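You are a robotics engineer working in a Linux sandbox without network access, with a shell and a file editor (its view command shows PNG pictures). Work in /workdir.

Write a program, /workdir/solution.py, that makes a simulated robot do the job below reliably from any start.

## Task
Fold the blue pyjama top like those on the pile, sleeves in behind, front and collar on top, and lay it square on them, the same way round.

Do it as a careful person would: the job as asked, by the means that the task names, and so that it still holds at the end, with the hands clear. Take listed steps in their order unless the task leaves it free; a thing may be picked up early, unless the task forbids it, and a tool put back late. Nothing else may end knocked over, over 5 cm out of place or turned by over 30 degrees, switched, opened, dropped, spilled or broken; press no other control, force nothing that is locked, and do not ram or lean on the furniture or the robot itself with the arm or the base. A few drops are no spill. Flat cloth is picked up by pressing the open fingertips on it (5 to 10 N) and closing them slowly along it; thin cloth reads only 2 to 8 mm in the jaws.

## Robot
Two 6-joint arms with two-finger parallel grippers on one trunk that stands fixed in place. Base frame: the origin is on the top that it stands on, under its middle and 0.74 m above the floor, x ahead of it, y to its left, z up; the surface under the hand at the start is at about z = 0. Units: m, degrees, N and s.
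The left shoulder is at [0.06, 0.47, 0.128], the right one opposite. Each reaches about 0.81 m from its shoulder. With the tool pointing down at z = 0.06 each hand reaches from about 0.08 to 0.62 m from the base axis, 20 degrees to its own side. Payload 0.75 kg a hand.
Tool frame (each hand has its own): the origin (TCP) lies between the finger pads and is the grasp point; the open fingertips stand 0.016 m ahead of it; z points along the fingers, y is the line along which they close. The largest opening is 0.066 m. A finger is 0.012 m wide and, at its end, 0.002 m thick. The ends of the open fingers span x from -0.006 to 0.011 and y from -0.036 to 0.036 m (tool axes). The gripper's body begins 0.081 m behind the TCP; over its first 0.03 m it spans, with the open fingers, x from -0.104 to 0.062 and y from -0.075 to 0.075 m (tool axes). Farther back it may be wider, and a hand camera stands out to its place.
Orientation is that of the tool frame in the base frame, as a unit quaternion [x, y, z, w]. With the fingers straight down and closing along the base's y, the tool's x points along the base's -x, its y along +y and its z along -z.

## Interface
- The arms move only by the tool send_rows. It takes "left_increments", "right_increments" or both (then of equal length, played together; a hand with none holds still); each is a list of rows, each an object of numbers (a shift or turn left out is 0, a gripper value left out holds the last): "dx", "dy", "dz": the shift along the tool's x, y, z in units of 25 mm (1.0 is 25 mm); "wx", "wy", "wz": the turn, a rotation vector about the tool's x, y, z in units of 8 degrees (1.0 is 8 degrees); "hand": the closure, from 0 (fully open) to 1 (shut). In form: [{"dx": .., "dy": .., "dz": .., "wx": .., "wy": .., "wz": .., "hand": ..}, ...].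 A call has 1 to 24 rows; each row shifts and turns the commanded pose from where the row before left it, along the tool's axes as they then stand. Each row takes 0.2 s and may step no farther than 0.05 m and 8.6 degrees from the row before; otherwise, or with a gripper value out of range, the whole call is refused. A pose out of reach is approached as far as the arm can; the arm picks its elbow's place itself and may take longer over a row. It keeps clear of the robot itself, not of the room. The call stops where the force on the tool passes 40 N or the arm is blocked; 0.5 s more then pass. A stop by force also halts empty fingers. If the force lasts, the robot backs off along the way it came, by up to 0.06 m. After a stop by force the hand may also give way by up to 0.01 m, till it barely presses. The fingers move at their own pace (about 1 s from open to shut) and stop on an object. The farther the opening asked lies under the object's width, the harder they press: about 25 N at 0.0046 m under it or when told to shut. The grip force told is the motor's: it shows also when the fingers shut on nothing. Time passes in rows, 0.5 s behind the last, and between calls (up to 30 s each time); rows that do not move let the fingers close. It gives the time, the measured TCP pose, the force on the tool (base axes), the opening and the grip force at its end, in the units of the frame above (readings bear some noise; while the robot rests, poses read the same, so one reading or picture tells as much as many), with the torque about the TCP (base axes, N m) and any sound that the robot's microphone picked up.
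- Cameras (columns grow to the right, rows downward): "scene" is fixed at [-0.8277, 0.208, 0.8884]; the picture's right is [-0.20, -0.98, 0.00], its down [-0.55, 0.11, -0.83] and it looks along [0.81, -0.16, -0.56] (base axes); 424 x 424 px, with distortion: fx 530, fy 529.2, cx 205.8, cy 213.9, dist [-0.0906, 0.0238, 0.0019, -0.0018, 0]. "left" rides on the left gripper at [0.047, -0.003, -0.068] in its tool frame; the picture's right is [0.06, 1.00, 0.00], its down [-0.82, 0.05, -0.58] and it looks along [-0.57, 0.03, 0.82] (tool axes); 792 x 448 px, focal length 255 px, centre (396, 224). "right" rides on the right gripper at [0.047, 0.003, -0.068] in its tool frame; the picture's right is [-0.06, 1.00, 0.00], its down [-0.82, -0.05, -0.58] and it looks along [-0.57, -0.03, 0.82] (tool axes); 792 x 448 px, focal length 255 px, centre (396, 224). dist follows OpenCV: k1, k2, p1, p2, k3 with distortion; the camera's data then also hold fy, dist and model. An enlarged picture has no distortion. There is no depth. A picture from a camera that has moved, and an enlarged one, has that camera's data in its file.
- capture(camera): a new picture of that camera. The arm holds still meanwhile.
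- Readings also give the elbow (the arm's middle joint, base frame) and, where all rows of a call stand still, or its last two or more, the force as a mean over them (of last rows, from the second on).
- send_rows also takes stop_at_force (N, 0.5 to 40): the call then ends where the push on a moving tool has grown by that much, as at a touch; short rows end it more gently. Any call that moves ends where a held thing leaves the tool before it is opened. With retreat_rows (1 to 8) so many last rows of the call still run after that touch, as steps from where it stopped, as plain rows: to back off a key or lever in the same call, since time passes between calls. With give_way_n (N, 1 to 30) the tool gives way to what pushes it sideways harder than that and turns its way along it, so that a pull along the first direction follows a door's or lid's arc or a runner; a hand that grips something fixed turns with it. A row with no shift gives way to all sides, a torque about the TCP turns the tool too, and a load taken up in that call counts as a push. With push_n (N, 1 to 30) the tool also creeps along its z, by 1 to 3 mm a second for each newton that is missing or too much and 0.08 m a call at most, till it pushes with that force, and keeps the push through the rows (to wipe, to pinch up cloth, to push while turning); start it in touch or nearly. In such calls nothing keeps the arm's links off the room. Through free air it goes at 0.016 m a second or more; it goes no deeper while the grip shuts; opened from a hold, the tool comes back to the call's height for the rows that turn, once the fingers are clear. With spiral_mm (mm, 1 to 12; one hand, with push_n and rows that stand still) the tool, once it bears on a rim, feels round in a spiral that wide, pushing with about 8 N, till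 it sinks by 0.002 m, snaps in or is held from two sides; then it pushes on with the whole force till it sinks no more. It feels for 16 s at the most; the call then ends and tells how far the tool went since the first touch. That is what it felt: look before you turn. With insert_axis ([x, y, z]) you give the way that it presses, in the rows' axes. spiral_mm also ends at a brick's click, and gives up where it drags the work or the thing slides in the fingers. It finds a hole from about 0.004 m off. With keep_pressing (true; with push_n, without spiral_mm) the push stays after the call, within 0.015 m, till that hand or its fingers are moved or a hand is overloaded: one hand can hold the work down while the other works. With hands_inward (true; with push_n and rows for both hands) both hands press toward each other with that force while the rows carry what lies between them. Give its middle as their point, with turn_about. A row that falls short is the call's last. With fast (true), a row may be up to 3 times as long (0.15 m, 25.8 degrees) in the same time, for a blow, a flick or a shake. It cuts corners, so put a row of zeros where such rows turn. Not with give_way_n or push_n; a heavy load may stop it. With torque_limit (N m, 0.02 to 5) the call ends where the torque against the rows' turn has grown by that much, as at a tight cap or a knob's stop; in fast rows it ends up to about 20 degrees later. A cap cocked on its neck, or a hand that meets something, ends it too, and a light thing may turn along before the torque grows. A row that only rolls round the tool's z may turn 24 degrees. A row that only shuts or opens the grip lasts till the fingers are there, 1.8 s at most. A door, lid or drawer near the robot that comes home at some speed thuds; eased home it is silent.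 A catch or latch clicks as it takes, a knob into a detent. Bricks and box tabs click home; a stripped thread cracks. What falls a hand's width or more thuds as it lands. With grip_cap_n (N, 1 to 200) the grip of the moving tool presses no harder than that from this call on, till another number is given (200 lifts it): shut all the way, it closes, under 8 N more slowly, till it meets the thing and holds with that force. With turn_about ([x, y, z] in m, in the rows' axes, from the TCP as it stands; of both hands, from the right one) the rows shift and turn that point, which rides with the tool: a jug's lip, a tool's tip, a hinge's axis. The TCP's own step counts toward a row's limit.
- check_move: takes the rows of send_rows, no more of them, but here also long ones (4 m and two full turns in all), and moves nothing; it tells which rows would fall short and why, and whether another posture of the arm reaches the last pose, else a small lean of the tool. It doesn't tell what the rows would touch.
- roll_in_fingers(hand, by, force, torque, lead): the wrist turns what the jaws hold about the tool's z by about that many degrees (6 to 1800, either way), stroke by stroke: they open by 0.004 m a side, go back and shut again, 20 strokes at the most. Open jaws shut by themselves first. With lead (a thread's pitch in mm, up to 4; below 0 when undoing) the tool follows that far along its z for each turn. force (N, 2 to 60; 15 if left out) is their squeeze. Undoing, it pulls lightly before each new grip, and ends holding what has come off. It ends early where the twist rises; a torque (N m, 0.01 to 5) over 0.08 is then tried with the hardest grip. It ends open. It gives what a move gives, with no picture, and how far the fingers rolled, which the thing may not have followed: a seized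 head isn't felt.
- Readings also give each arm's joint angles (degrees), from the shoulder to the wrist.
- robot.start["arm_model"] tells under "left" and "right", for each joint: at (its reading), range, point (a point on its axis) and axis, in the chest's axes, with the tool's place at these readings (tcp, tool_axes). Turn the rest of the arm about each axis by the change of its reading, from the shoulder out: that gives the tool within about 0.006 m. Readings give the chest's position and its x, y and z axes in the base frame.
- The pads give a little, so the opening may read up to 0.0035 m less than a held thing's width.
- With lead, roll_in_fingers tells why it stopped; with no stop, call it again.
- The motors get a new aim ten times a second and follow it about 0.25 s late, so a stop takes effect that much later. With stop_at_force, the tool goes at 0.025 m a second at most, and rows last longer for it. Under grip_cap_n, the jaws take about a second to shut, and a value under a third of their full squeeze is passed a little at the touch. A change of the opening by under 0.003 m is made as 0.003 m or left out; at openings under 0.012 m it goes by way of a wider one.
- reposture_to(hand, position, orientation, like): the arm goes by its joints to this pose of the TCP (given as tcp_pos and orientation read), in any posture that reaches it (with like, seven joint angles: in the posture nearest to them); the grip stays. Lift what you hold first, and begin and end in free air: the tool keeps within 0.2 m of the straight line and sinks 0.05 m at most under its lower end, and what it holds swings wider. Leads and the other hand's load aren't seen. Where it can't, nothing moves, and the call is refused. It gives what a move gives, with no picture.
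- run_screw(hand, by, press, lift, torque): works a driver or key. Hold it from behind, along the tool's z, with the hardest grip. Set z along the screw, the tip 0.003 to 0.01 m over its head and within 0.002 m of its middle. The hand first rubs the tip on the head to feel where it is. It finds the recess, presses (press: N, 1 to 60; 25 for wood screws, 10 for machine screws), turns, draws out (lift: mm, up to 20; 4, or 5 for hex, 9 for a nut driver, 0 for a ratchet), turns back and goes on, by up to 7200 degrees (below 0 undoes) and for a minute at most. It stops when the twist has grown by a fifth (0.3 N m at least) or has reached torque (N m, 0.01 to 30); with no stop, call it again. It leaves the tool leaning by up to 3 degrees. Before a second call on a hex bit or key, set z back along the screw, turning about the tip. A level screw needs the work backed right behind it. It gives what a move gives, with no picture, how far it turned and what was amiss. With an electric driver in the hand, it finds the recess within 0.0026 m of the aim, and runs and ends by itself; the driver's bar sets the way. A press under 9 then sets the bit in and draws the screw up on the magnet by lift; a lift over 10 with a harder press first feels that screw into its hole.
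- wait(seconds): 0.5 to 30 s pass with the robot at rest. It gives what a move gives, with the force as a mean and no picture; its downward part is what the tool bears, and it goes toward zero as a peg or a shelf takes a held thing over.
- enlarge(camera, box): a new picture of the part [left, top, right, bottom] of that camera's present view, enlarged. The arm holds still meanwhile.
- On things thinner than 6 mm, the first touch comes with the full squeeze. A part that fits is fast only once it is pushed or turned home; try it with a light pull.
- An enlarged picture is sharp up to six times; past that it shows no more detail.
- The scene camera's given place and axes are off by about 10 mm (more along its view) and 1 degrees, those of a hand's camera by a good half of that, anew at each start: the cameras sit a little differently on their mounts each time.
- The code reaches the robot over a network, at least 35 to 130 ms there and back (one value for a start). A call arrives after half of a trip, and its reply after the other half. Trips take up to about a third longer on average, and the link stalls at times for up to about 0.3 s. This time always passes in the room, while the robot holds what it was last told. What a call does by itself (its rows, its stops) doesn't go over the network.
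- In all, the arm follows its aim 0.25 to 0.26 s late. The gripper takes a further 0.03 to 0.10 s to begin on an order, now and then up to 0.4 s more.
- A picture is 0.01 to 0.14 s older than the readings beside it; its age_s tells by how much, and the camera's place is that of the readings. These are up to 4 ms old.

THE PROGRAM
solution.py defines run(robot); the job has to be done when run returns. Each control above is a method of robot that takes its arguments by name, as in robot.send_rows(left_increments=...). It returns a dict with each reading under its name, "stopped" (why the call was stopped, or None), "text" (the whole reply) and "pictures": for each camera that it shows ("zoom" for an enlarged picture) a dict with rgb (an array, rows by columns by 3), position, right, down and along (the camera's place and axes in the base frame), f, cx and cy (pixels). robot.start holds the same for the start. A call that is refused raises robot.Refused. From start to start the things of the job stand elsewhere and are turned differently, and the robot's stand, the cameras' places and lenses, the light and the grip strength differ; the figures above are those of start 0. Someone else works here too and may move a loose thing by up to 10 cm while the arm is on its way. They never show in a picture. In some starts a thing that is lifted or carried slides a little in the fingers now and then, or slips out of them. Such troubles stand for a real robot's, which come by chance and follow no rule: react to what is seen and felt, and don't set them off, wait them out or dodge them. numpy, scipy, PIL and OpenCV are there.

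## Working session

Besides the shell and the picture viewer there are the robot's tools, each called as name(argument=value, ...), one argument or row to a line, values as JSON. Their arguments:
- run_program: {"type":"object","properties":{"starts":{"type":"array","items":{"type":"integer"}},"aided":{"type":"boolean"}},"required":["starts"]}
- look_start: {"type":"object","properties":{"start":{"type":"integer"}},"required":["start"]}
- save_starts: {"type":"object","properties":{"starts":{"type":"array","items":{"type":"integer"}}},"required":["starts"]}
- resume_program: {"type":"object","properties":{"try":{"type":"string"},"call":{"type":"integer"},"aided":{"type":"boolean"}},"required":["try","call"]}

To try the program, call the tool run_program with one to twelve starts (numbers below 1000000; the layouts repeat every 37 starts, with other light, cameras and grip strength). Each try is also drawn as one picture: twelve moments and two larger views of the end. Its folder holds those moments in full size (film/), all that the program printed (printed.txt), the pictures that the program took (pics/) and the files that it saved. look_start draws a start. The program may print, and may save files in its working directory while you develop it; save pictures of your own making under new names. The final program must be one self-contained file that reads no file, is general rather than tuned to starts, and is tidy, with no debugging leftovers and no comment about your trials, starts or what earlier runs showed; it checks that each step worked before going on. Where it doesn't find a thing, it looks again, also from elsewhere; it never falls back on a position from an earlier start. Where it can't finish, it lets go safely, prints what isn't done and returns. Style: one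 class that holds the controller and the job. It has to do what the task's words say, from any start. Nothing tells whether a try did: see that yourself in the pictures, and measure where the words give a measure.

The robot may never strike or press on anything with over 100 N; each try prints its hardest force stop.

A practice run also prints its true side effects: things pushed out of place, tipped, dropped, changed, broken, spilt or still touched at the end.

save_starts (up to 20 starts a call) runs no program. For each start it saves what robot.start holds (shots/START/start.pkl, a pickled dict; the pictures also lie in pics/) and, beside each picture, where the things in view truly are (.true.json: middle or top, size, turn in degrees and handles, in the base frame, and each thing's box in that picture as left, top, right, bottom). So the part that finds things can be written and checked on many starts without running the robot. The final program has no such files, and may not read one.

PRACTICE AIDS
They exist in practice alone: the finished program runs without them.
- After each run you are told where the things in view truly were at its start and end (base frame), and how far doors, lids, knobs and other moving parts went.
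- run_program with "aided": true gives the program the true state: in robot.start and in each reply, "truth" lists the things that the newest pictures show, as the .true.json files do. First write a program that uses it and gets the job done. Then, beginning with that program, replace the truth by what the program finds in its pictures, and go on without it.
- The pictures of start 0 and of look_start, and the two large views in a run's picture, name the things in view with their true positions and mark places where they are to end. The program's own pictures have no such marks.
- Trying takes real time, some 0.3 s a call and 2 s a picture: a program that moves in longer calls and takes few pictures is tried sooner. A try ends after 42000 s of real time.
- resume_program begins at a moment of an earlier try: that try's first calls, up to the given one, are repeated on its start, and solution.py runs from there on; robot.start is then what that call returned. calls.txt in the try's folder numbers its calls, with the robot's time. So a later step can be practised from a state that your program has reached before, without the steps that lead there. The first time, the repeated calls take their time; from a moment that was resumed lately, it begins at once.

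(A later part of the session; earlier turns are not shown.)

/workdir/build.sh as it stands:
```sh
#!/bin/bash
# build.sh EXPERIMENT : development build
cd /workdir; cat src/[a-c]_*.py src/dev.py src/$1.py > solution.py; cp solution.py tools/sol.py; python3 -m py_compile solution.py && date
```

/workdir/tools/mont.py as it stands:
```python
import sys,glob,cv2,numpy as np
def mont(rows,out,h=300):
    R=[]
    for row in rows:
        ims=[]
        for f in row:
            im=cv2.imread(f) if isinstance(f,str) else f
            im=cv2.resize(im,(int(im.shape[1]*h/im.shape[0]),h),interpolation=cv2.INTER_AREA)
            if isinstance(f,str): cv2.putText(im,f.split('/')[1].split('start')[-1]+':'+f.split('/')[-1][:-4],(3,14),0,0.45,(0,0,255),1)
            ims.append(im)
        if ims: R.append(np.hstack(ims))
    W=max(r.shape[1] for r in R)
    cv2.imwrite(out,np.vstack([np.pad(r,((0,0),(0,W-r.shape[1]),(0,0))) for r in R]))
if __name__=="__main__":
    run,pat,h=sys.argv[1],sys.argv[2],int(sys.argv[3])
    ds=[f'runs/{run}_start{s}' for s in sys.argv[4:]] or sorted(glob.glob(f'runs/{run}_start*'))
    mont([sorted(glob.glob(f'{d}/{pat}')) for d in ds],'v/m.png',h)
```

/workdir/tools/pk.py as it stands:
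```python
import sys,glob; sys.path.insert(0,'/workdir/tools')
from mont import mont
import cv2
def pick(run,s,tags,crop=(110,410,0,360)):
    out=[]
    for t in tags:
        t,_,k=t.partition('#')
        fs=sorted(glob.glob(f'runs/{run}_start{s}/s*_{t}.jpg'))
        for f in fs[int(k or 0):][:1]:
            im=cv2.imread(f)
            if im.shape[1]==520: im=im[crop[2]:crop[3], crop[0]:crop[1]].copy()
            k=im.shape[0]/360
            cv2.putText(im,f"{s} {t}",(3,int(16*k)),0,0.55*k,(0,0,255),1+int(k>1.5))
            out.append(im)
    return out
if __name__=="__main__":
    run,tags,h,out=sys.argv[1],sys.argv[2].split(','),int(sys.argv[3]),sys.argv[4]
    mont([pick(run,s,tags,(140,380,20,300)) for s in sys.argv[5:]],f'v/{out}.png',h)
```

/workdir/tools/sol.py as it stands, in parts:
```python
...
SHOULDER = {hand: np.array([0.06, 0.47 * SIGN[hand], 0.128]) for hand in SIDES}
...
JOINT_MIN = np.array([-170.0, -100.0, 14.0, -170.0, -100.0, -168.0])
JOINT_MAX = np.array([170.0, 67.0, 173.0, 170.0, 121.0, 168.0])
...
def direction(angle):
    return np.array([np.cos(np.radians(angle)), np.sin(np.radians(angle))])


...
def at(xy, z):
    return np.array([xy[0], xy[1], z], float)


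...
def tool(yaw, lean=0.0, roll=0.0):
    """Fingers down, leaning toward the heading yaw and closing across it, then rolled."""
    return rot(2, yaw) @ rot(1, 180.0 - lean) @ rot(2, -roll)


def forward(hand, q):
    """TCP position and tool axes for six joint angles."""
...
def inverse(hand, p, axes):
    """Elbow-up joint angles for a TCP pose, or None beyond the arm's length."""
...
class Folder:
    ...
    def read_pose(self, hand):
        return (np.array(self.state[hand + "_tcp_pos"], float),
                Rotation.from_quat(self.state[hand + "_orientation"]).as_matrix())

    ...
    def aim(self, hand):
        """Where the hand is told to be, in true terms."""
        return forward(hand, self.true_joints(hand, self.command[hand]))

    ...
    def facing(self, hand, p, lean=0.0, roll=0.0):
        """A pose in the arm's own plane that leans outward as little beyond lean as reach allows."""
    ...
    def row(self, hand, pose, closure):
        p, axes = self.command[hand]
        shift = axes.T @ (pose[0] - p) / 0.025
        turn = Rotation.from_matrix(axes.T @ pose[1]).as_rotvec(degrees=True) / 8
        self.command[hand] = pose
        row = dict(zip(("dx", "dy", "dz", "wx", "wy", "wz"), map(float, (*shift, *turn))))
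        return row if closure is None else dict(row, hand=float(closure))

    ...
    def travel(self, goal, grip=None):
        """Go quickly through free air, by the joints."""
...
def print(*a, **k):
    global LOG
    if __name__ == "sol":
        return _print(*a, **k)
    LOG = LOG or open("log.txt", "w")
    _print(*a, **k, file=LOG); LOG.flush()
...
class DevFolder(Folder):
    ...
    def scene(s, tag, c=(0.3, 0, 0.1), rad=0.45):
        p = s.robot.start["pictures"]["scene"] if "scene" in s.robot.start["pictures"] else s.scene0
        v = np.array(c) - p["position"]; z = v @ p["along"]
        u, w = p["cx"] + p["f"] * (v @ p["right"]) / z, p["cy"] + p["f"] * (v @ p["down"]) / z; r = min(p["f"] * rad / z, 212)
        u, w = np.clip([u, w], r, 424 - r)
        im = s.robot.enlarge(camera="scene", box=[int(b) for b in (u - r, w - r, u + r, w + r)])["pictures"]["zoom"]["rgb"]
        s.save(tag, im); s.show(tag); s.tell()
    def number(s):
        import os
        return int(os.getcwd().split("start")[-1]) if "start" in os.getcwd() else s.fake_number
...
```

View /workdir/v/m13.png

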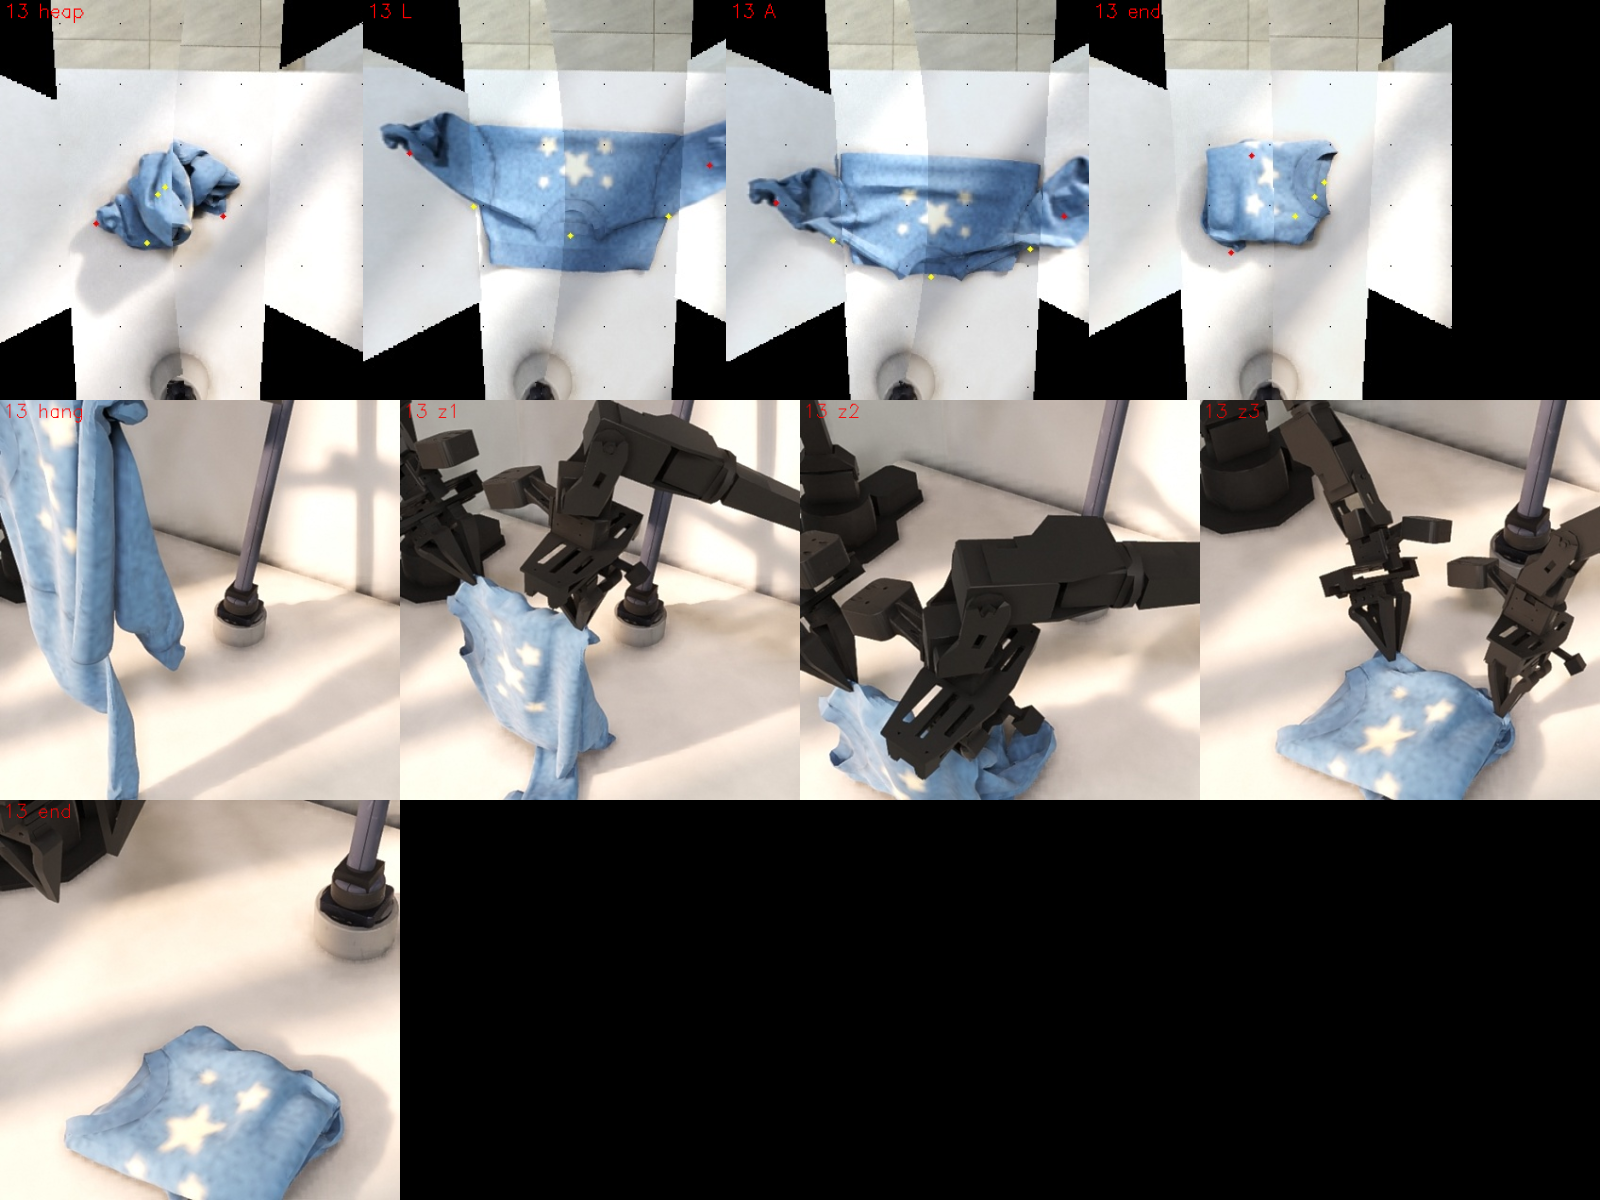

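```bash
cd /workdir && grep -h "#[0-9]* send_rows" runs/01[12]_start*/log.txt | sed 's/#[0-9]*//; s/[0-9]\+\.[0-9]\+/N/g; s/row [0-9]*/row R/g' | sort | uniq -c | sort -rn | cut -c1-420 | head -20; python3 - <<'E'
import json,glob,numpy as np
for k in range(37):
    T={}
    for f in glob.glob(f'shots/{k}/pics/*.true.json'):
        for t in json.load(open(f))['things']: T[t['name']]=t
    P=T['folded pink pyjama top']; G=T.get('folded green pyjama top',P); B=T['blue pyjama top']
    oc=np.array(B['own_corners'])[:2,:2]
    print(k,'pink',P['centre'][:2],round(P['yaw']),'green d',(np.array(G['centre'][:2])-P['centre'][:2]).round(3),round(G['yaw']-P['yaw']),'cuffs',oc.round(2).tolist(),round(np.degrees(np.arctan2(*(oc[1]-oc[0])[::-1]))),[(n,t['centre'][:2]) for n,t in T.items() if 'pyjama' not in n and n!='dial'])
E
```

```text
     13     send_rows []: left hand out of reach, approached as far as the arm can: row R (row R: the arm would meet the robot's body; short by N m and N degrees)
      5     send_rows ['fast']: left hand out of reach, approached as far as the arm can: row R (row R: the arm would meet the other arm; short by N m and N degrees)
      2     send_rows ['fast']: stopped in row R (left hand): the arm was blocked; the commanded pose is now the measured one
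      1     send_rows []: stopped in row R (left hand): the force on the tool passed its limit at 51 N (the readings are from after the stop) (hand on the other arm); the commanded pose is now the measured one
      1     send_rows []: stopped in row R (left hand): the arm was blocked (hand on the other arm); the commanded pose is now the measured one
      1     send_rows []: left hand out of reach, approached as far as the arm can: row R (row R: the arm would meet the other arm; short by N m and N degrees) | right hand out of reach, approached as far as the arm can: row R (row R: the arm would meet the other arm; short by N m and N degrees)
      1     send_rows []: left hand out of reach, approached as far as the arm can: row R (row R: the arm would meet the other arm; short by N m and N degrees)
      1     send_rows ['push_n']: stopped in row R (left hand): the held thing left the tool; the commanded pose is now the measured one
      1     send_rows ['fast']: the right wrist leant on something, up to 7 N
      1     send_rows ['fast']: stopped in row R (right hand): the force on the tool passed its limit at 41 N (the readings are from after the stop) (hand on the other arm); the commanded pose is now the measured one
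      1     send_rows ['fast']: stopped in row R (right hand): the force on the tool passed its limit at 40 N (the readings are from after the stop) (hand on the other arm); the commanded pose is now the measured one
      1     send_rows ['fast']: stopped in row R (left hand): the force on the tool passed its limit at 43 N (the readings are from after the stop) (hand on the other arm); the commanded pose is now the measured one
      1     send_rows ['fast']: stopped in row R (left hand): the arm was blocked (hand on the other arm); the commanded pose is now the measured one
0 pink [0.159, -0.26] -100 green d [0.012 0.01 ] -3 cuffs [[0.2, 0.24], [0.21, 0.02]] -86 [('kitchen timer', [0.548, -0.64])]
1 pink [0.292, 0.268] 69 green d [-0.014 -0.007] -3 cuffs [[0.32, -0.27], [0.29, -0.06]] 97 []
2 pink [0.228, 0.276] 74 green d [-0.013 -0.008] -3 cuffs [[0.2, -0.22], [0.1, -0.04]] 119 []
3 pink [0.23, -0.298] -103 green d [0.012 0.01 ] -2 cuffs [[0.15, 0.3], [0.27, 0.13]] -54 [('kitchen timer', [0.548, -0.54])]
4 pink [0.132, 0.214] 82 green d [-0.01  -0.011] -2 cuffs [[0.16, -0.25], [0.16, -0.04]] 91 []
5 pink [0.195, 0.204] 72 green d [-0.013 -0.007] -3 cuffs [[0.1, -0.31], [0.12, -0.1]] 85 []
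6 pink [0.235, -0.254] -58 green d [-0.005  0.019] -3 cuffs [[0.19, 0.33], [0.26, 0.13]] -71 [('kitchen timer', [0.548, -0.54])]
7 pink [0.305, 0.389] 118 green d [ 0.008 -0.019] -3 cuffs [[0.29, -0.17], [0.2, 0.02]] 116 []
8 pink [0.099, 0.211] 87 green d [-0.008 -0.013] -3 cuffs [[0.25, -0.24], [0.16, -0.05]] 114 []
9 pink [0.197, 0.237] 111 green d [ 0.011 -0.02 ] -3 cuffs [[0.26, -0.16], [0.22, 0.04]] 102 []
10 pink [0.206, -0.266] -61 green d [-0.007  0.02 ] -3 cuffs [[0.2, 0.14], [0.2, -0.07]] -90 [('kitchen timer', [0.548, -0.64])]
11 pink [0.295, 0.447] 77 green d [-0.012 -0.009] -3 cuffs [[0.22, 0.0], [0.2, 0.21]] 96 []
12 pink [0.119, -0.229] -92 green d [0.006 0.013] -2 cuffs [[0.08, 0.24], [0.15, 0.04]] -71 [('kitchen timer', [0.448, -0.64])]
13 pink [0.319, 0.517] 111 green d [ 0.01  -0.019] -3 cuffs [[0.28, -0.07], [0.27, 0.14]] 93 []
14 pink [0.256, 0.258] 89 green d [-0.004 -0.013] -2 cuffs [[0.28, -0.24], [0.24, -0.03]] 99 []
15 pink [0.324, 0.323] 122 green d [ 0.006 -0.02 ] -3 cuffs [[0.26, -0.16], [0.3, 0.05]] 80 []
16 pink [0.234, -0.289] -92 green d [0.006 0.013] -3 cuffs [[0.2, 0.24], [0.16, 0.03]] -102 [('kitchen timer', [0.548, -0.54])]
17 pink [0.173, 0.273] 117 green d [ 0.008 -0.019] -3 cuffs [[0.22, -0.31], [0.26, -0.1]] 78 []
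18 pink [0.138, -0.242] -75 green d [-0.009  0.019] -3 cuffs [[0.16, 0.28], [0.21, 0.07]] -77 [('kitchen timer', [0.548, -0.54])]
19 pink [0.249, -0.24] -124 green d [0.017 0.002] -2 cuffs [[0.15, 0.28], [0.22, 0.08]] -70 [('kitchen timer', [0.548, -0.54])]
20 pink [0.334, 0.342] 113 green d [ 0.01  -0.019] -3 cuffs [[0.25, -0.24], [0.25, -0.03]] 91 []
21 pink [0.299, 0.515] 107 green d [ 0.009 -0.019] -2 cuffs [[0.28, -0.01], [0.21, 0.18]] 109 []
22 pink [0.156, 0.224] 109 green d [0. 0.] 0 cuffs [[0.12, -0.19], [0.13, 0.02]] 87 []
23 pink [0.245, -0.257] -99 green d [0.011 0.011] -2 cuffs [[0.11, 0.31], [0.22, 0.14]] -57 [('kitchen timer', [0.548, -0.54])]
24 pink [0.255, -0.26] -111 green d [0.014 0.007] -3 cuffs [[0.18, 0.17], [0.24, -0.03]] -73 [('kitchen timer', [0.548, -0.64])]
25 pink [0.327, 0.395] 59 green d [-0.016 -0.003] -3 cuffs [[0.28, -0.09], [0.27, 0.12]] 94 []
26 pink [0.305, 0.228] 85 green d [-0.01  -0.012] -3 cuffs [[0.19, -0.29], [0.12, -0.1]] 109 []
27 pink [0.145, 0.207] 60 green d [-0.016 -0.004] -3 cuffs [[0.28, -0.21], [0.26, -0.0]] 95 []
28 pink [0.25, 0.288] 125 green d [ 0.005 -0.019] -3 cuffs [[0.3, -0.2], [0.23, -0.0]] 108 []
29 pink [0.276, 0.182] 84 green d [-0.01  -0.012] -2 cuffs [[0.24, -0.21], [0.17, -0.01]] 107 []
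30 pink [0.313, 0.413] 59 green d [-0.016 -0.003] -3 cuffs [[0.26, -0.1], [0.21, 0.1]] 102 []
31 pink [0.214, 0.238] 64 green d [-0.015 -0.005] -2 cuffs [[0.28, -0.19], [0.21, 0.01]] 109 []
32 pink [0.315, 0.423] 94 green d [ 0.002 -0.014] -3 cuffs [[0.27, -0.18], [0.19, 0.01]] 113 []
33 pink [0.064, 0.244] 92 green d [0. 0.] 0 cuffs [[0.1, -0.22], [0.12, -0.01]] 85 []
34 pink [0.18, -0.26] -104 green d [0.012 0.009] -3 cuffs [[0.21, 0.27], [0.22, 0.06]] -89 [('kitchen timer', [0.548, -0.54])]
35 pink [0.249, -0.135] -64 green d [-0.008  0.019] -3 cuffs [[0.19, 0.25], [0.18, 0.04]] -91 [('kitchen timer', [0.548, -0.54])]
36 pink [0.118, 0.229] 93 green d [ 0.001 -0.014] -3 cuffs [[0.14, -0.28], [0.18, -0.07]] 80 []
```

```bash
cd /workdir && python3 - <<'E'
import sys; sys.path.insert(0,'tools')
from pk import *
S=[7,11,13,15,25,30,32,3,6,16,19]
rows=[]
for i in range(0,12,4):
    rows.append([im for s in S[i:i+4] for im in pick('011',s,['L'],(80,440,50,270))])
mont(rows,'v/m.png',270)
E
grep -h "^L origin\|^A origin" runs/011_start{7,11,13,15,25,30,32,3,6,16,19}/log.txt | cut -c1-170
```

```text
L origin [ 0.393 -0.051] u [-1.     0.001] len 0.192 neck 0.165 shoulders [0.12  0.125] [ 0.165 -0.166] hem v -0.1466143238939377 0.15138559858062212
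L origin [ 0.438 -0.053] u [-0.999  0.046] len 0.23 neck 0.17 shoulders [0.132 0.136] [ 0.152 -0.164] hem v -0.1546041080219216 0.1261118916913907
A origin [ 0.406 -0.051] u [-0.999  0.052] len 0.199 neck 0.141 shoulders [0.131 0.14 ] [ 0.151 -0.165] hem v -0.15542560298318434 0.12513099300170982
L origin [ 0.424 -0.044] u [-0.999  0.043] len 0.229 neck 0.174 shoulders [0.134 0.135] [ 0.155 -0.166] hem v -0.14619598010174292 0.12615510920387088
A origin [ 0.38  -0.041] u [-0.999  0.045] len 0.19 neck 0.196 shoulders [0.144 0.145] [ 0.157 -0.17 ] hem v -0.1481486158533429 0.12820106160948538
L origin [ 0.455 -0.043] u [-0.995  0.103] len 0.23 neck 0.175 shoulders [0.134 0.137] [ 0.147 -0.175] hem v -0.1560153721785704 0.12140062442795464
A origin [ 0.42  -0.038] u [-0.993  0.117] len 0.195 neck 0.145 shoulders [0.146 0.14 ] [ 0.139 -0.173] hem v -0.15934037180679883 0.11850820812354748
L origin [ 0.445 -0.044] u [-0.997  0.077] len 0.227 neck 0.174 shoulders [0.136 0.131] [ 0.15  -0.171] hem v -0.1506496116477622 0.12347228607564267
A origin [ 0.415 -0.041] u [-0.995  0.096] len 0.196 neck 0.148 shoulders [0.141 0.132] [ 0.146 -0.172] hem v -0.15507558610274444 0.12149252896701723
L origin [ 0.415 -0.038] u [-0.999  0.05 ] len 0.212 neck 0.17 shoulders [0.126 0.128] [ 0.156 -0.169] hem v -0.1476933571171508 0.1372527609033153
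A origin [ 0.385 -0.039] u [-0.999  0.054] len 0.182 neck 0.142 shoulders [0.11  0.122] [ 0.154 -0.166] hem v -0.14631768967880612 0.1386731039562637
L origin [ 0.436 -0.05 ] u [-1.     0.027] len 0.224 neck 0.168 shoulders [0.127 0.129] [ 0.158 -0.165] hem v -0.1412374867162985 0.13487804449436197
A origin [ 0.412 -0.048] u [-1.     0.026] len 0.201 neck 0.161 shoulders [0.131 0.139] [ 0.156 -0.163] hem v -0.14241505853822803 0.1337513421340071
L origin [0.32  0.042] u [0.999 0.054] len 0.174 neck 0.173 shoulders [0.132 0.123] [ 0.159 -0.172] hem v -0.15864311820297544 0.1500964559475983
A origin [0.322 0.04 ] u [0.999 0.039] len 0.172 neck 0.171 shoulders [0.128 0.12 ] [ 0.16 -0.17] hem v -0.15378338240611525 0.1547639966816059
L origin [0.295 0.024] u [1.    0.014] len 0.205 neck 0.167 shoulders [0.129 0.115] [ 0.163 -0.167] hem v -0.14840121133475404 0.15162539053743865
A origin [0.326 0.035] u [ 0.987 -0.163] len 0.177 neck 0.143 shoulders [0.098 0.112] [ 0.177 -0.142] hem v -0.1329083564579358 0.16103720810964056
L origin [0.302 0.024] u [1.    0.006] len 0.188 neck 0.171 shoulders [0.13  0.124] [ 0.164 -0.166] hem v -0.15497667758503325 0.15313204203421638
A origin [0.315 0.022] u [1.    0.023] len 0.175 neck 0.159 shoulders [0.136 0.114] [ 0.159 -0.165] hem v -0.15570937717987643 0.152807649057189
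L origin [0.29  0.027] u [1.    0.003] len 0.22 neck 0.169 shoulders [0.131 0.125] [ 0.165 -0.165] hem v -0.14153424632122819 0.14245337734402538
```

View /workdir/v/m.png

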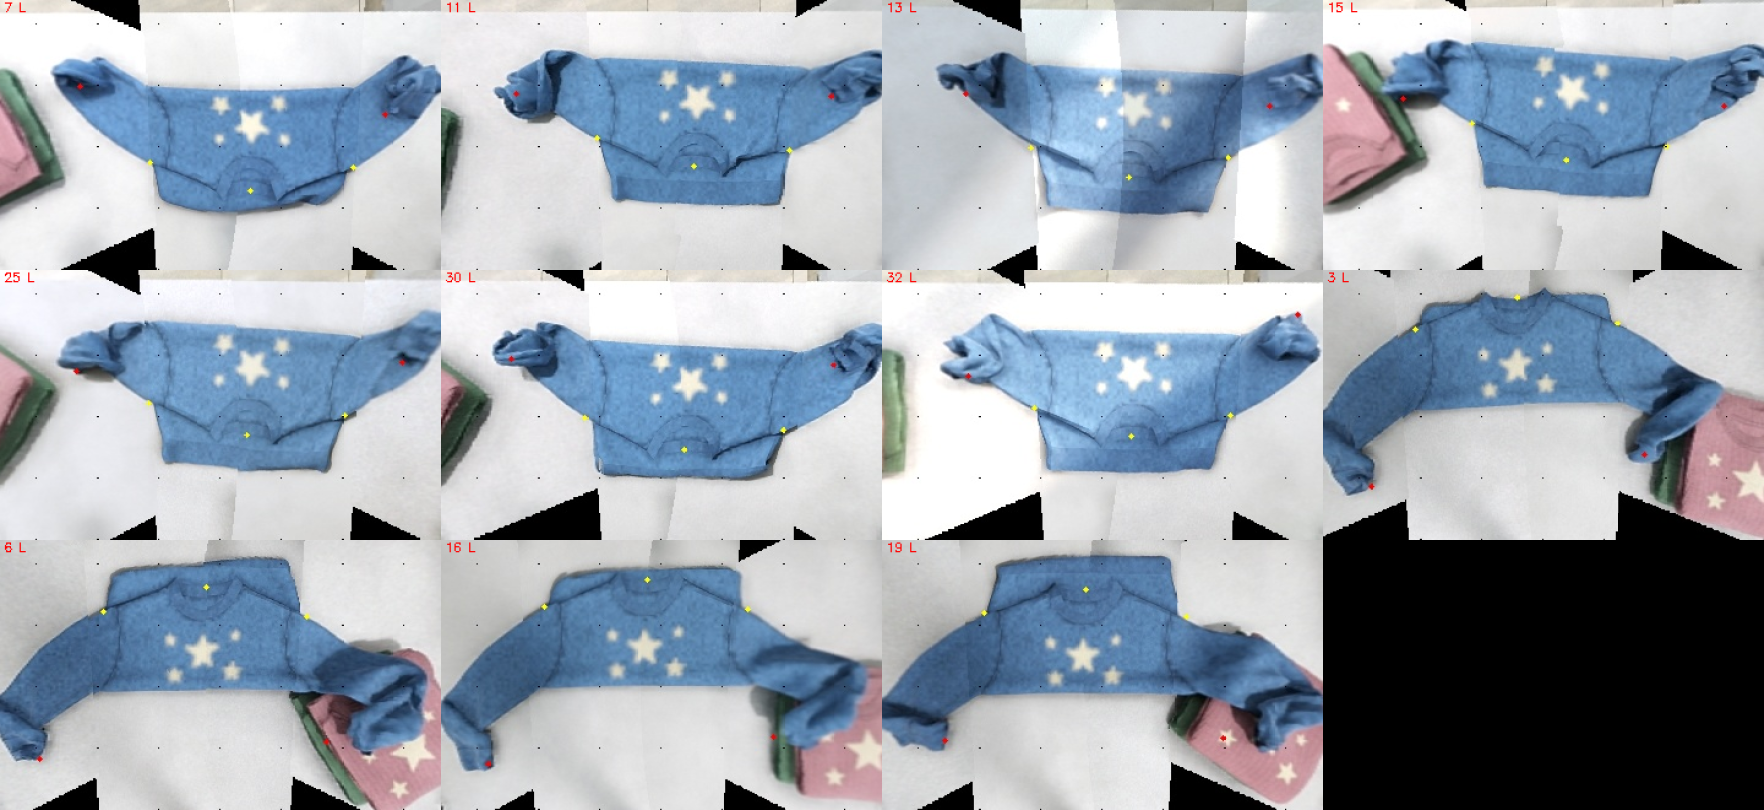

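```bash
cd /workdir && python3 - <<'E'
import sys; sys.path.insert(0,'tools')
from pk import *
S=[11,13,15,25,30,32]
rows=[[im for s in S for im in pick('011',s,['A'],(150,410,50,250))],[im for s in S for im in pick('011',s,['end'],(140,400,50,250))],[im for s in S for im in pick('011',s,['end#1'])]]
rows[2]=[cv2.resize(i[int(i.shape[0]*.23):],(260,200)) for i in rows[2]]
mont(rows,'v/m.png',240)
E
```

```text
(no output)
```

View /workdir/v/m.png

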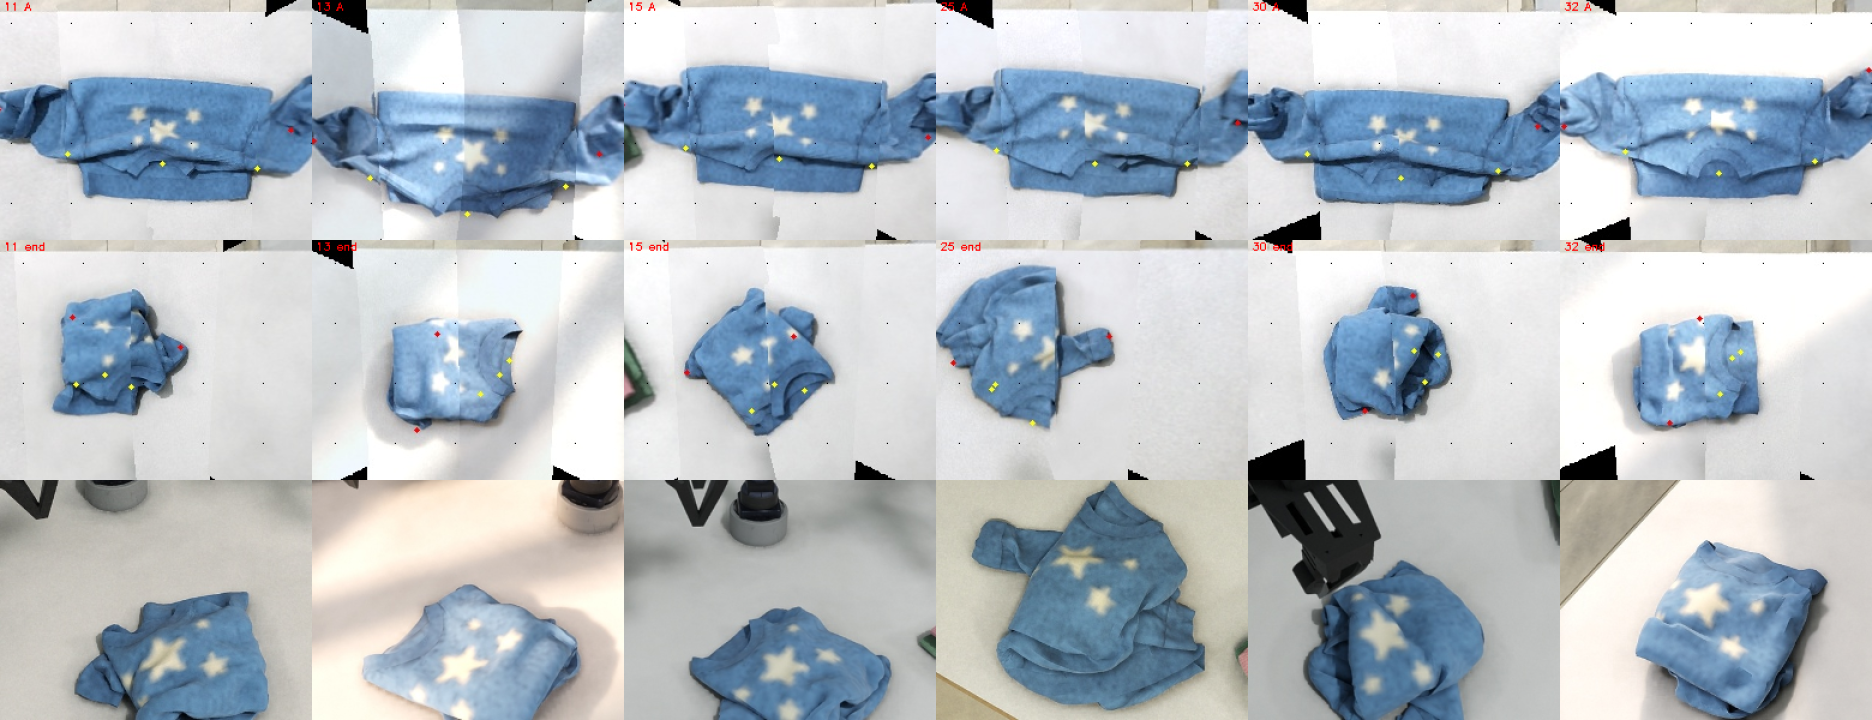

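```bash
cd /workdir && python3 - <<'E'
import json,glob
f=glob.glob('shots/13/pics/*scene.true.json')[0]
print(json.dumps(json.load(open(f)))[:2500])
E
grep -l check_move runs/*/calls.txt | head -3; grep -h -A3 "check_move" runs/00[2-6]_*/printed.txt | head -20; cat runs/012_start11/log.txt | cut -c1-250; cat runs/012_start13/log.txt | grep RESULT
```

```text
{"time_s": 0.0, "things": [{"name": "blue pyjama top", "centre": [0.308, 0.023, 0.028], "corners": [[0.397, 0.008, 0.032], [0.285, 0.144, 0.035], [0.222, 0.06, 0.01], [0.333, -0.097, 0.011]], "top_z": 0.103, "own_corners": [[0.283, -0.07, 0.004], [0.271, 0.14, 0.002], [0.317, 0.038, 0.001], [0.331, 0.025, 0.001]], "lies_open": 0.16, "neck": [0.239, 0.056, 0.002], "box": [85, 302, 264, 432]}, {"name": "folded pink pyjama top", "centre": [0.319, 0.517, 0.039], "size": [0.203, 0.204, 0.026], "yaw": 111.0, "tilt": 0, "foot_top_z": [0.026, 0.052]}, {"name": "folded green pyjama top", "centre": [0.329, 0.498, 0.013], "size": [0.203, 0.204, 0.026], "yaw": 108.0, "tilt": 0, "foot_top_z": [-0.002, 0.028]}]}
[cal] #72 t=61.7 wall=48 | l [0.329 0.523 0.356] e[-1.  4. -4.] Fz0.1 g65.9 | r [ 0.305 -0.359  0.314] e[ 5.  1. -6.] Fz3.0 g65.9
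(1, 3, 0.04, 0) [ 0.297  0.446 77.252]
[heap] #80 t=68.1 wall=54 | l [0.242 0.412 0.342] e[ 2. -1.  1.] Fz3.3 g65.9 | r [ 0.24  -0.09   0.388] e[ 1. -4.  6.] Fz0.9 g65.9
      truth [[0.217, 0.0, 0.004], [0.195, 0.209, 0.002], [0.245, 0.109, 0.001], [0.26, 0.097, 0.001]] [0.167, 0.123, 0.002] 0.16 0.102
[edge] #88 t=74.7 wall=59 | l [0.408 0.316 0.334] e[ 5. -3. -8.] Fz5.2 g65.9 | r [ 0.406 -0.1    0.263] e[ 4. -4.  8.] Fz-5.3 g65.9
      truth [[0.217, 0.0, 0.004], [0.195, 0.209, 0.002], [0.245, 0.109, 0.001], [0.26, 0.097, 0.001]] [0.167, 0.123, 0.002] 0.16 0.102
   #95 send_rows []: left hand out of reach, approached as far as the arm can: row 13 (row 13: the arm would meet the robot's body; short by 0.005 m and 1.0 degrees)
[pushed] #95 t=86.2 wall=68 | l [0.23  0.453 0.031] e[ 2.  4. -0.] Fz-2.0 g65.9 | r [ 0.332 -0.522  0.356] e[ 2. -2. -4.] Fz2.8 g65.9
RESULT (1, 3, 0.04, 0) 90 planned [ 0.099  0.015 17.189] green [ 0.092  0.034 23.   ] pink [ 0.094  0.017 22.   ]
[pushed] #102 t=98.3 wall=78 | l [0.346 0.351 0.029] e[ 1. -1. -3.] Fz-1.4 g65.9 | r [ 0.331 -0.522  0.356] e[ 1. -2. -4.] Fz1.9 g65.9
RESULT (1, 3, 0.04, 0) -90 planned [ 0.099  0.015 17.189] green [ 0.092 -0.013 22.   ] pink [ 0.093 -0.017 22.   ]
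[pushed] #109 t=110.4 wall=93 | l [0.281 0.372 0.033] e[-1.  6.  2.] Fz1.1 g65.9 | r [ 0.33  -0.522  0.357] e[ 0. -2. -3.] Fz0.7 g65.9
RESULT (1, 3, 0.04, 0) 180 planned [ 0.06   0.005 10.313] green [ 0.05   0.014 14.   ] pink [ 0.056  0.01  15.   ]
[pushed] #116 t=120.9 wall=101 | l [0.325 0.539 0.027] e[ 3.  3. -4.] Fz-1.3 g65.9 | r [ 0.33  -0.522  0.358] e[-0. -2. -2.] Fz-0.1 g65.9
RESULT (1, 3, 0.04, 0) 0 planned [ 0.06   0.005 10.313] green [0.065 0.009 8.   ] pink [0.068 0.009 7.   ]
RESULT (1, 5, 0.055, 0) 90 planned [ 0.096  0.024 28.648] green [ 0.095  0.014 29.   ] pink [ 0.108  0.028 30.   ]
RESULT (1, 5, 0.055, 0) -90 planned [ 0.096  0.024 28.648] green [ 0.087  0.024 31.   ] pink [ 0.08   0.028 31.   ]
RESULT (1, 5, 0.055, 0) 180 planned [ 0.059  0.009 17.189] green [0.001 0.    0.   ] pink [ 0.031  0.    28.   ]
```

```bash
cd /workdir && cat > src/e10.py <<'E'
import re
def experiment(f):
    k = f.number(); rnd = np.random.default_rng(k); mode = k % 3; out = []
    hand = "left"
    f.travel({"right": f.facing("right", [0.33, -0.52, 0.36], 20), "left": f.facing("left", [0.36, 0.3, 0.2], 10)})
    t0 = time.time(); other = None
    for i in range(420):
        if mode == 2 and i % 60 == 0:
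            f.travel({"left": f.facing("left", [0.33, 0.45, 0.3], 10)})
            f.travel({"right": (np.array([0.3, -0.02, 0.12]), tool(rnd.uniform(-20, 130), rnd.uniform(-10, 30)))})
        target = [SHOULDER[hand][:2], np.zeros(2), f.aim("right")[0][:2]][mode]
        for _ in range(2000):
            a = rnd.uniform(-150, 100) if mode == 0 else rnd.uniform(-30, 150); z = rnd.choice([0.02, rnd.uniform(0.02, 0.4)]) if mode < 2 else rnd.uniform(0.05, 0.2)
            R = tool(rnd.uniform(-180, 180), rnd.uniform(0, 45), rnd.choice([0, 180, rnd.uniform(-180, 180)]))
            pa, pb = at(target + 0.33 * direction(a), z), at(target + (0.07 if mode == 0 else 0.02) * direction(a), z)
            qs = [inverse(hand, pa + t * (pb - pa), R) for t in np.linspace(0, 0.8, 6)]
            if all(q is not None and (q > JOINT_MIN).all() and (q < JOINT_MAX).all() and q[4] > 12 and abs(q[3]) < 100 for q in qs[:5]) and np.abs(np.diff(qs[:5], axis=0)).max() < 50: break
        save = dict(f.command)
        q0 = inverse(hand, *f.command[hand]); mid = forward(hand, (q0 + qs[0]) / 2)
        rows = [f.row(hand, p, None) for p in (mid, (pa, R))] + [f.row(hand, (pa + t * (pb - pa), R), None) for t in np.linspace(0, 1, 23)[1:]]
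        f.command = save
        try: r = f.robot.check_move(left_increments=rows)
        except f.robot.Refused as e: print(e); continue
        if i < 3: print(r["text"], list(r))
        out.append((mode, pa, pb, R, f.read_pose("right"), r["text"]))
        if time.time() - t0 > 240: break
    pickle.dump(out, open("probe.pkl", "wb")); print(len(out), time.time() - t0, f.robot.t)
E
./build.sh e10
```

```text
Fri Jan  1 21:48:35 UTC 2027
```

run_program(
  starts=[0,1,2,3,4,5],
)

```text
start 0: the program ran to its end; ended at 26 s after 421 calls; force stops 0; side effects: none; picture: runs/013_start0/film.png
truly, at the start (base frame, m): blue pyjama top middle [0.176, 0.142, 0.028], its own corners (two of the hem, then the upper outer ends) [[0.2, 0.235, 0.004], [0.214, 0.025, 0.002], [0.168, 0.127, 0.001], [0.153, 0.139, 0.001]], the middle of its top edge [0.245, 0.11, 0.002], 16% lying open; dial middle [0.548, -0.64, 0.048], turned to 0.0 degrees (shut 0.0, open 355.0); kitchen timer middle [0.548, -0.64, 0.017], turned -105.0 degrees; folded pink pyjama top middle [0.159, -0.26, 0.039], turned -100.0 degrees; folded green pyjama top middle [0.171, -0.25, 0.013], turned -103.0 degrees
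truly, at the end (base frame, m): blue pyjama top middle [0.176, 0.142, 0.028], its own corners (two of the hem, then the upper outer ends) [[0.2, 0.235, 0.004], [0.214, 0.025, 0.002], [0.168, 0.127, 0.001], [0.153, 0.139, 0.001]], the middle of its top edge [0.245, 0.11, 0.002], 16% lying open; dial middle [0.548, -0.64, 0.048], turned to 0.0 degrees (shut 0.0, open 355.0); kitchen timer middle [0.548, -0.64, 0.017], turned -105.0 degrees; folded pink pyjama top middle [0.159, -0.26, 0.039], turned -100.0 degrees
truly, parts that move: dial turns from 0 (shut) to 355 (open) degrees: 0 at the start, 0 to 0 on the way, 0 at the end

start 1: the program ran to its end; ended at 25 s after 421 calls; force stops 0; side effects: none; picture: runs/013_start1/film.png
truly, at the start (base frame, m): blue pyjama top middle [0.333, -0.177, 0.028], its own corners (two of the hem, then the upper outer ends) [[0.315, -0.271, 0.004], [0.288, -0.063, 0.002], [0.341, -0.161, 0.001], [0.356, -0.173, 0.001]], the middle of its top edge [0.262, -0.15, 0.002], 16% lying open; folded pink pyjama top middle [0.292, 0.268, 0.039], turned 69.0 degrees; folded green pyjama top middle [0.278, 0.261, 0.013], turned 66.0 degrees
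truly, at the end (base frame, m): blue pyjama top middle [0.333, -0.177, 0.028], its own corners (two of the hem, then the upper outer ends) [[0.315, -0.271, 0.004], [0.288, -0.063, 0.002], [0.341, -0.161, 0.001], [0.356, -0.173, 0.001]], the middle of its top edge [0.262, -0.15, 0.002], 16% lying open; folded pink pyjama top middle [0.292, 0.268, 0.039], turned 69.0 degrees; folded green pyjama top middle [0.278, 0.261, 0.013], turned 66.0 degrees

start 2: the program ran to its end; ended at 49 s after 435 calls; force stops 0; side effects: none; picture: runs/013_start2/film.png
truly, at the start (base frame, m): blue pyjama top middle [0.185, -0.129, 0.028], its own corners (two of the hem, then the upper outer ends) [[0.204, -0.223, 0.004], [0.101, -0.04, 0.002], [0.187, -0.112, 0.001], [0.205, -0.117, 0.001]], the middle of its top edge [0.109, -0.13, 0.002], 15% lying open; folded pink pyjama top middle [0.228, 0.276, 0.039], turned 74.0 degrees; folded green pyjama top middle [0.215, 0.268, 0.013], turned 71.0 degrees
truly, at the end (base frame, m): blue pyjama top middle [0.185, -0.129, 0.028], its own corners (two of the hem, then the upper outer ends) [[0.204, -0.223, 0.004], [0.101, -0.04, 0.002], [0.187, -0.112, 0.001], [0.205, -0.117, 0.001]], the middle of its top edge [0.109, -0.13, 0.002], 15% lying open; folded pink pyjama top middle [0.228, 0.276, 0.039], turned 74.0 degrees; folded green pyjama top middle [0.215, 0.268, 0.013], turned 71.0 degrees

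start 3: the program ran to its end; ended at 30 s after 421 calls; force stops 0; side effects: none; picture: runs/013_start3/film.png
truly, at the start (base frame, m): blue pyjama top middle [0.177, 0.206, 0.028], its own corners (two of the hem, then the upper outer ends) [[0.148, 0.297, 0.004], [0.272, 0.127, 0.002], [0.178, 0.188, 0.001], [0.159, 0.191, 0.001]], the middle of its top edge [0.253, 0.215, 0.002], 15% lying open; dial middle [0.548, -0.54, 0.048], turned to 0.0 degrees (shut 0.0, open 355.0); kitchen timer middle [0.548, -0.54, 0.017], turned -105.0 degrees; folded pink pyjama top middle [0.23, -0.298, 0.039], turned -103.0 degrees; folded green pyjama top middle [0.242, -0.288, 0.013], turned -105.0 degrees
truly, at the end (base frame, m): blue pyjama top middle [0.177, 0.206, 0.028], its own corners (two of the hem, then the upper outer ends) [[0.148, 0.297, 0.004], [0.272, 0.127, 0.002], [0.178, 0.188, 0.001], [0.159, 0.191, 0.001]], the middle of its top edge [0.253, 0.215, 0.002], 15% lying open; dial middle [0.548, -0.54, 0.048], turned to 0.0 degrees (shut 0.0, open 355.0); folded pink pyjama top middle [0.23, -0.298, 0.039], turned -103.0 degrees; kitchen timer middle [0.548, -0.54, 0.017], turned -105.0 degrees; folded green pyjama top middle [0.242, -0.288, 0.013], turned -105.0 degrees
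truly, parts that move: dial turns from 0 (shut) to 355 (open) degrees: 0 at the start, 0 to 0 on the way, 0 at the end

start 4: the program ran to its end; ended at 25 s after 421 calls; force stops 0; side effects: none; picture: runs/013_start4/film.png
truly, at the start (base frame, m): blue pyjama top middle [0.194, -0.155, 0.028], its own corners (two of the hem, then the upper outer ends) [[0.165, -0.246, 0.004], [0.163, -0.036, 0.002], [0.203, -0.14, 0.001], [0.217, -0.154, 0.001]], the middle of its top edge [0.127, -0.119, 0.002], 15% lying open; folded pink pyjama top middle [0.132, 0.214, 0.039], turned 82.0 degrees; folded green pyjama top middle [0.122, 0.203, 0.013], turned 80.0 degrees
truly, at the end (base frame, m): blue pyjama top middle [0.194, -0.155, 0.028], its own corners (two of the hem, then the upper outer ends) [[0.165, -0.246, 0.004], [0.163, -0.036, 0.002], [0.203, -0.14, 0.001], [0.217, -0.154, 0.001]], the middle of its top edge [0.127, -0.119, 0.002], 15% lying open; folded pink pyjama top middle [0.132, 0.214, 0.039], turned 82.0 degrees; folded green pyjama top middle [0.122, 0.203, 0.013], turned 80.0 degrees

start 5: the program ran to its end; ended at 71 s after 435 calls; force stops 0; side effects: none; picture: runs/013_start5/film.png
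truly, at the start (base frame, m): blue pyjama top middle [0.138, -0.219, 0.028], its own corners (two of the hem, then the upper outer ends) [[0.1, -0.307, 0.004], [0.118, -0.098, 0.002], [0.148, -0.205, 0.001], [0.161, -0.22, 0.001]], the middle of its top edge [0.074, -0.177, 0.002], 16% lying open; folded pink pyjama top middle [0.195, 0.204, 0.039], turned 72.0 degrees; folded green pyjama top middle [0.182, 0.197, 0.013], turned 69.0 degrees
truly, at the end (base frame, m): blue pyjama top middle [0.138, -0.219, 0.028], its own corners (two of the hem, then the upper outer ends) [[0.1, -0.307, 0.004], [0.118, -0.098, 0.002], [0.148, -0.205, 0.001], [0.161, -0.22, 0.001]], the middle of its top edge [0.074, -0.177, 0.002], 16% lying open; folded pink pyjama top middle [0.195, 0.204, 0.039], turned 72.0 degrees; folded green pyjama top middle [0.182, 0.197, 0.013], turned 69.0 degrees
```

```bash
cd /workdir && head -c 2500 runs/013_start0/log.txt; tail -n 3 runs/013_start*/log.txt | cut -c1-300; python3 - <<'E'
import pickle,re,collections
for k in range(3):
    D=pickle.load(open(f'runs/013_start{k}/probe.pkl','rb'))
    print(k,collections.Counter(re.sub(r'[\d.]+','N',d[-1])[:150] for d in D).most_common(8))
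E
```

```text
left hand would fall short: row 21, 22, 23, 24 (row 21: the arm would meet the robot's body; short by 0.012 m and 0.0 degrees; no clear posture reaches the last pose from here) ['stopped', 'text', 'left hand would fall short', 'pictures']
left hand would fall short: row 14, 15, 16, 17, 18, 19, 20, 21, 22, 23, 24 (row 14: the arm would meet the robot's body; short by 0.006 m and 0.0 degrees; no clear posture reaches the last pose from here) ['stopped', 'text', 'left hand would fall short', 'pictures']
left hand would fall short: row 19, 20, 21, 22, 23, 24 (row 19: the arm would meet the robot's body; short by 0.012 m and 0.0 degrees; no clear posture reaches the last pose from here) ['stopped', 'text', 'left hand would fall short', 'pictures']
420 67.17149829864502 1.5
==> runs/013_start0/log.txt <==
left hand would fall short: row 14, 15, 16, 17, 18, 19, 20, 21, 22, 23, 24 (row 14: the arm would meet the robot's body; short by 0.006 m and 0.0 degrees; no clear posture reaches the last pose from here) ['stopped', 'text', 'left hand would fall short', 'pictures']
left hand would fall short: row 19, 20, 21, 22, 23, 24 (row 19: the arm would meet the robot's body; short by 0.012 m and 0.0 degrees; no clear posture reaches the last pose from here) ['stopped', 'text', 'left hand would fall short', 'pictures']
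420 67.17149829864502 1.5

==> runs/013_start1/log.txt <==
left hand would fall short: row 20, 21, 22, 23, 24 (row 20: the arm would meet the robot's body; short by 0.005 m and 0.0 degrees; no clear posture reaches the last pose from here; it does with the tool turned by [-12.0, -2.0, 8.0] degrees about the base axes) ['stopped', 'text', 'left hand would fa
left hand would fall short: row 19, 20, 21, 22, 23, 24 (row 19: the arm would meet the robot's body; short by 0.008 m and 0.0 degrees; no clear posture reaches the last pose from here) ['stopped', 'text', 'left hand would fall short', 'pictures']
420 78.71867990493774 1.4

==> runs/013_start2/log.txt <==
left hand would fall short: row 14, 15, 16, 17, 18, 19, 20, 21, 22, 23, 24 (row 14: the arm would meet the other arm; short by 0.004 m and 0.0 degrees; another posture of the arm reaches the last pose) ['stopped', 'text', 'left hand would fall short', 'pictures']
left hand would fall short: row 16, 17, 18, 19, 20, 21, 22, 23, 24 (row 16: the arm would meet the other arm; short by 0.005 m and 0.0 degrees; no clear posture reaches the last pose from here) ['stopped', 'text', 'left hand would fall short', 'pictures']
420 85.21342086791992 44.5

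==> runs/013_start3/log.txt <==
left hand would fall short: row 17, 18, 19, 20, 21, 22, 23, 24 (row 17: the arm would meet the robot's body; short by 0.004 m and 0.0 degrees; no clear posture reaches the last pose from here) ['stopped', 'text', 'left hand would fall short', 'pictures']
left hand would fall short: row 17, 18, 19, 20, 21, 22, 23, 24 (row 17: the arm would meet the robot's body; short by 0.012 m and 0.0 degrees; no clear posture reaches the last pose from here) ['stopped', 'text', 'left hand would fall short', 'pictures']
420 70.59262824058533 1.4

==> runs/013_start4/log.txt <==
left hand would fall short: row 20, 21, 22, 23, 24 (row 20: the arm would meet the robot's body; short by 0.006 m and 0.0 degrees; no clear posture reaches the last pose from here) ['stopped', 'text', 'left hand would fall short', 'pictures']
every row is in reach ['stopped', 'text', 'every row is in reach', 'pictures']
420 80.30687212944031 1.4

==> runs/013_start5/log.txt <==
left hand would fall short: row 17, 18, 19, 20, 21, 22, 23, 24 (row 17: the arm would meet the other arm; short by 0.011 m and 0.0 degrees; no clear posture reaches the last pose from here) ['stopped', 'text', 'left hand would fall short', 'pictures']
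every row is in reach ['stopped', 'text', 'every row is in reach', 'pictures']
420 94.24669933319092 63.8
0 [('every row is in reach', 86), ("left hand would fall short: row N, N, N, N, N, N, N, N, N (row N: the arm would meet the robot's body; short by N m and N degrees; no clear posture re", 48), ("left hand would fall short: row N, N, N, N, N, N, N, N (row N: the arm would meet the robot's body; short by N m and N degrees; no clear posture reach", 47), ("left hand would fall short: row N, N, N, N, N, N, N (row N: the arm would meet the robot's body; short by N m and N degrees; no clear posture reaches ", 34), ("left hand would fall short: row N, N, N, N, N, N, N, N, N, N (row N: the arm would meet the robot's body; short by N m and N degrees; no clear posture", 31), ("left hand would fall short: row N, N, N, N, N, N (row N: the arm would meet the robot's body; short by N m and N degrees; no clear posture reaches the", 21), ("left hand would fall short: row N, N, N, N (row N: the arm would meet the robot's body; short by N m and N degrees; no clear posture reaches the last ", 17), ("left hand would fall short: row N, N, N, N, N, N, N, N, N, N, N, N (row N: the arm would meet the robot's body; short by N m and N degrees; no clear p", 17)]
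1 [("left hand would fall short: row N, N, N, N, N, N (row N: the arm would meet the robot's body; short by N m and N degrees; no clear posture reaches the", 70), ("left hand would fall short: row N, N, N, N, N, N, N (row N: the arm would meet the robot's body; short by N m and N degrees; no clear posture reaches ", 59), ("left hand would fall short: row N, N, N, N, N (row N: the arm would meet the robot's body; short by N m and N degrees; no clear posture reaches the la", 38), ("left hand would fall short: row N, N, N, N (row N: the arm would meet the robot's body; short by N m and N degrees; no clear posture reaches the last ", 37), ("left hand would fall short: row N, N, N, N, N, N, N, N (row N: the arm would meet the robot's body; short by N m and N degrees; no clear posture reach", 36), ('every row is in reach', 34), ("left hand would fall short: row N, N, N (row N: the arm would meet the robot's body; short by N m and N degrees; no clear posture reaches the last pos", 30), ("left hand would fall short: row N, N, N, N, N, N, N, N, N (row N: the arm would meet the robot's body; short by N m and N degrees; no clear posture re", 23)]
2 [('left hand would fall short: row N, N, N, N, N (row N: the arm would meet the other arm; short by N m and N degrees; no clear posture reaches the last ', 51), ('left hand would fall short: row N, N, N (row N: the arm would meet the other arm; short by N m and N degrees; no clear posture reaches the last pose f', 48), ('left hand would fall short: row N, N, N, N, N, N (row N: the arm would meet the other arm; short by N m and N degrees; no clear posture reaches the la', 43), ('left hand would fall short: row N, N, N, N, N, N, N (row N: the arm would meet the other arm; short by N m and N degrees; no clear posture reaches the', 43), ('left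 hand would fall short: row N, N, N, N (row N: the arm would meet the other arm; short by N m and N degrees; no clear posture reaches the last pos', 42), ('every row is in reach', 40), ('left hand would fall short: row N, N (row N: the arm would meet the other arm; short by N m and N degrees; no clear posture reaches the last pose from', 29), ('left hand would fall short: row N, N, N, N, N, N, N, N, N (row N: the arm would meet the other arm; short by N m and N degrees; no clear posture reach', 25)]
```

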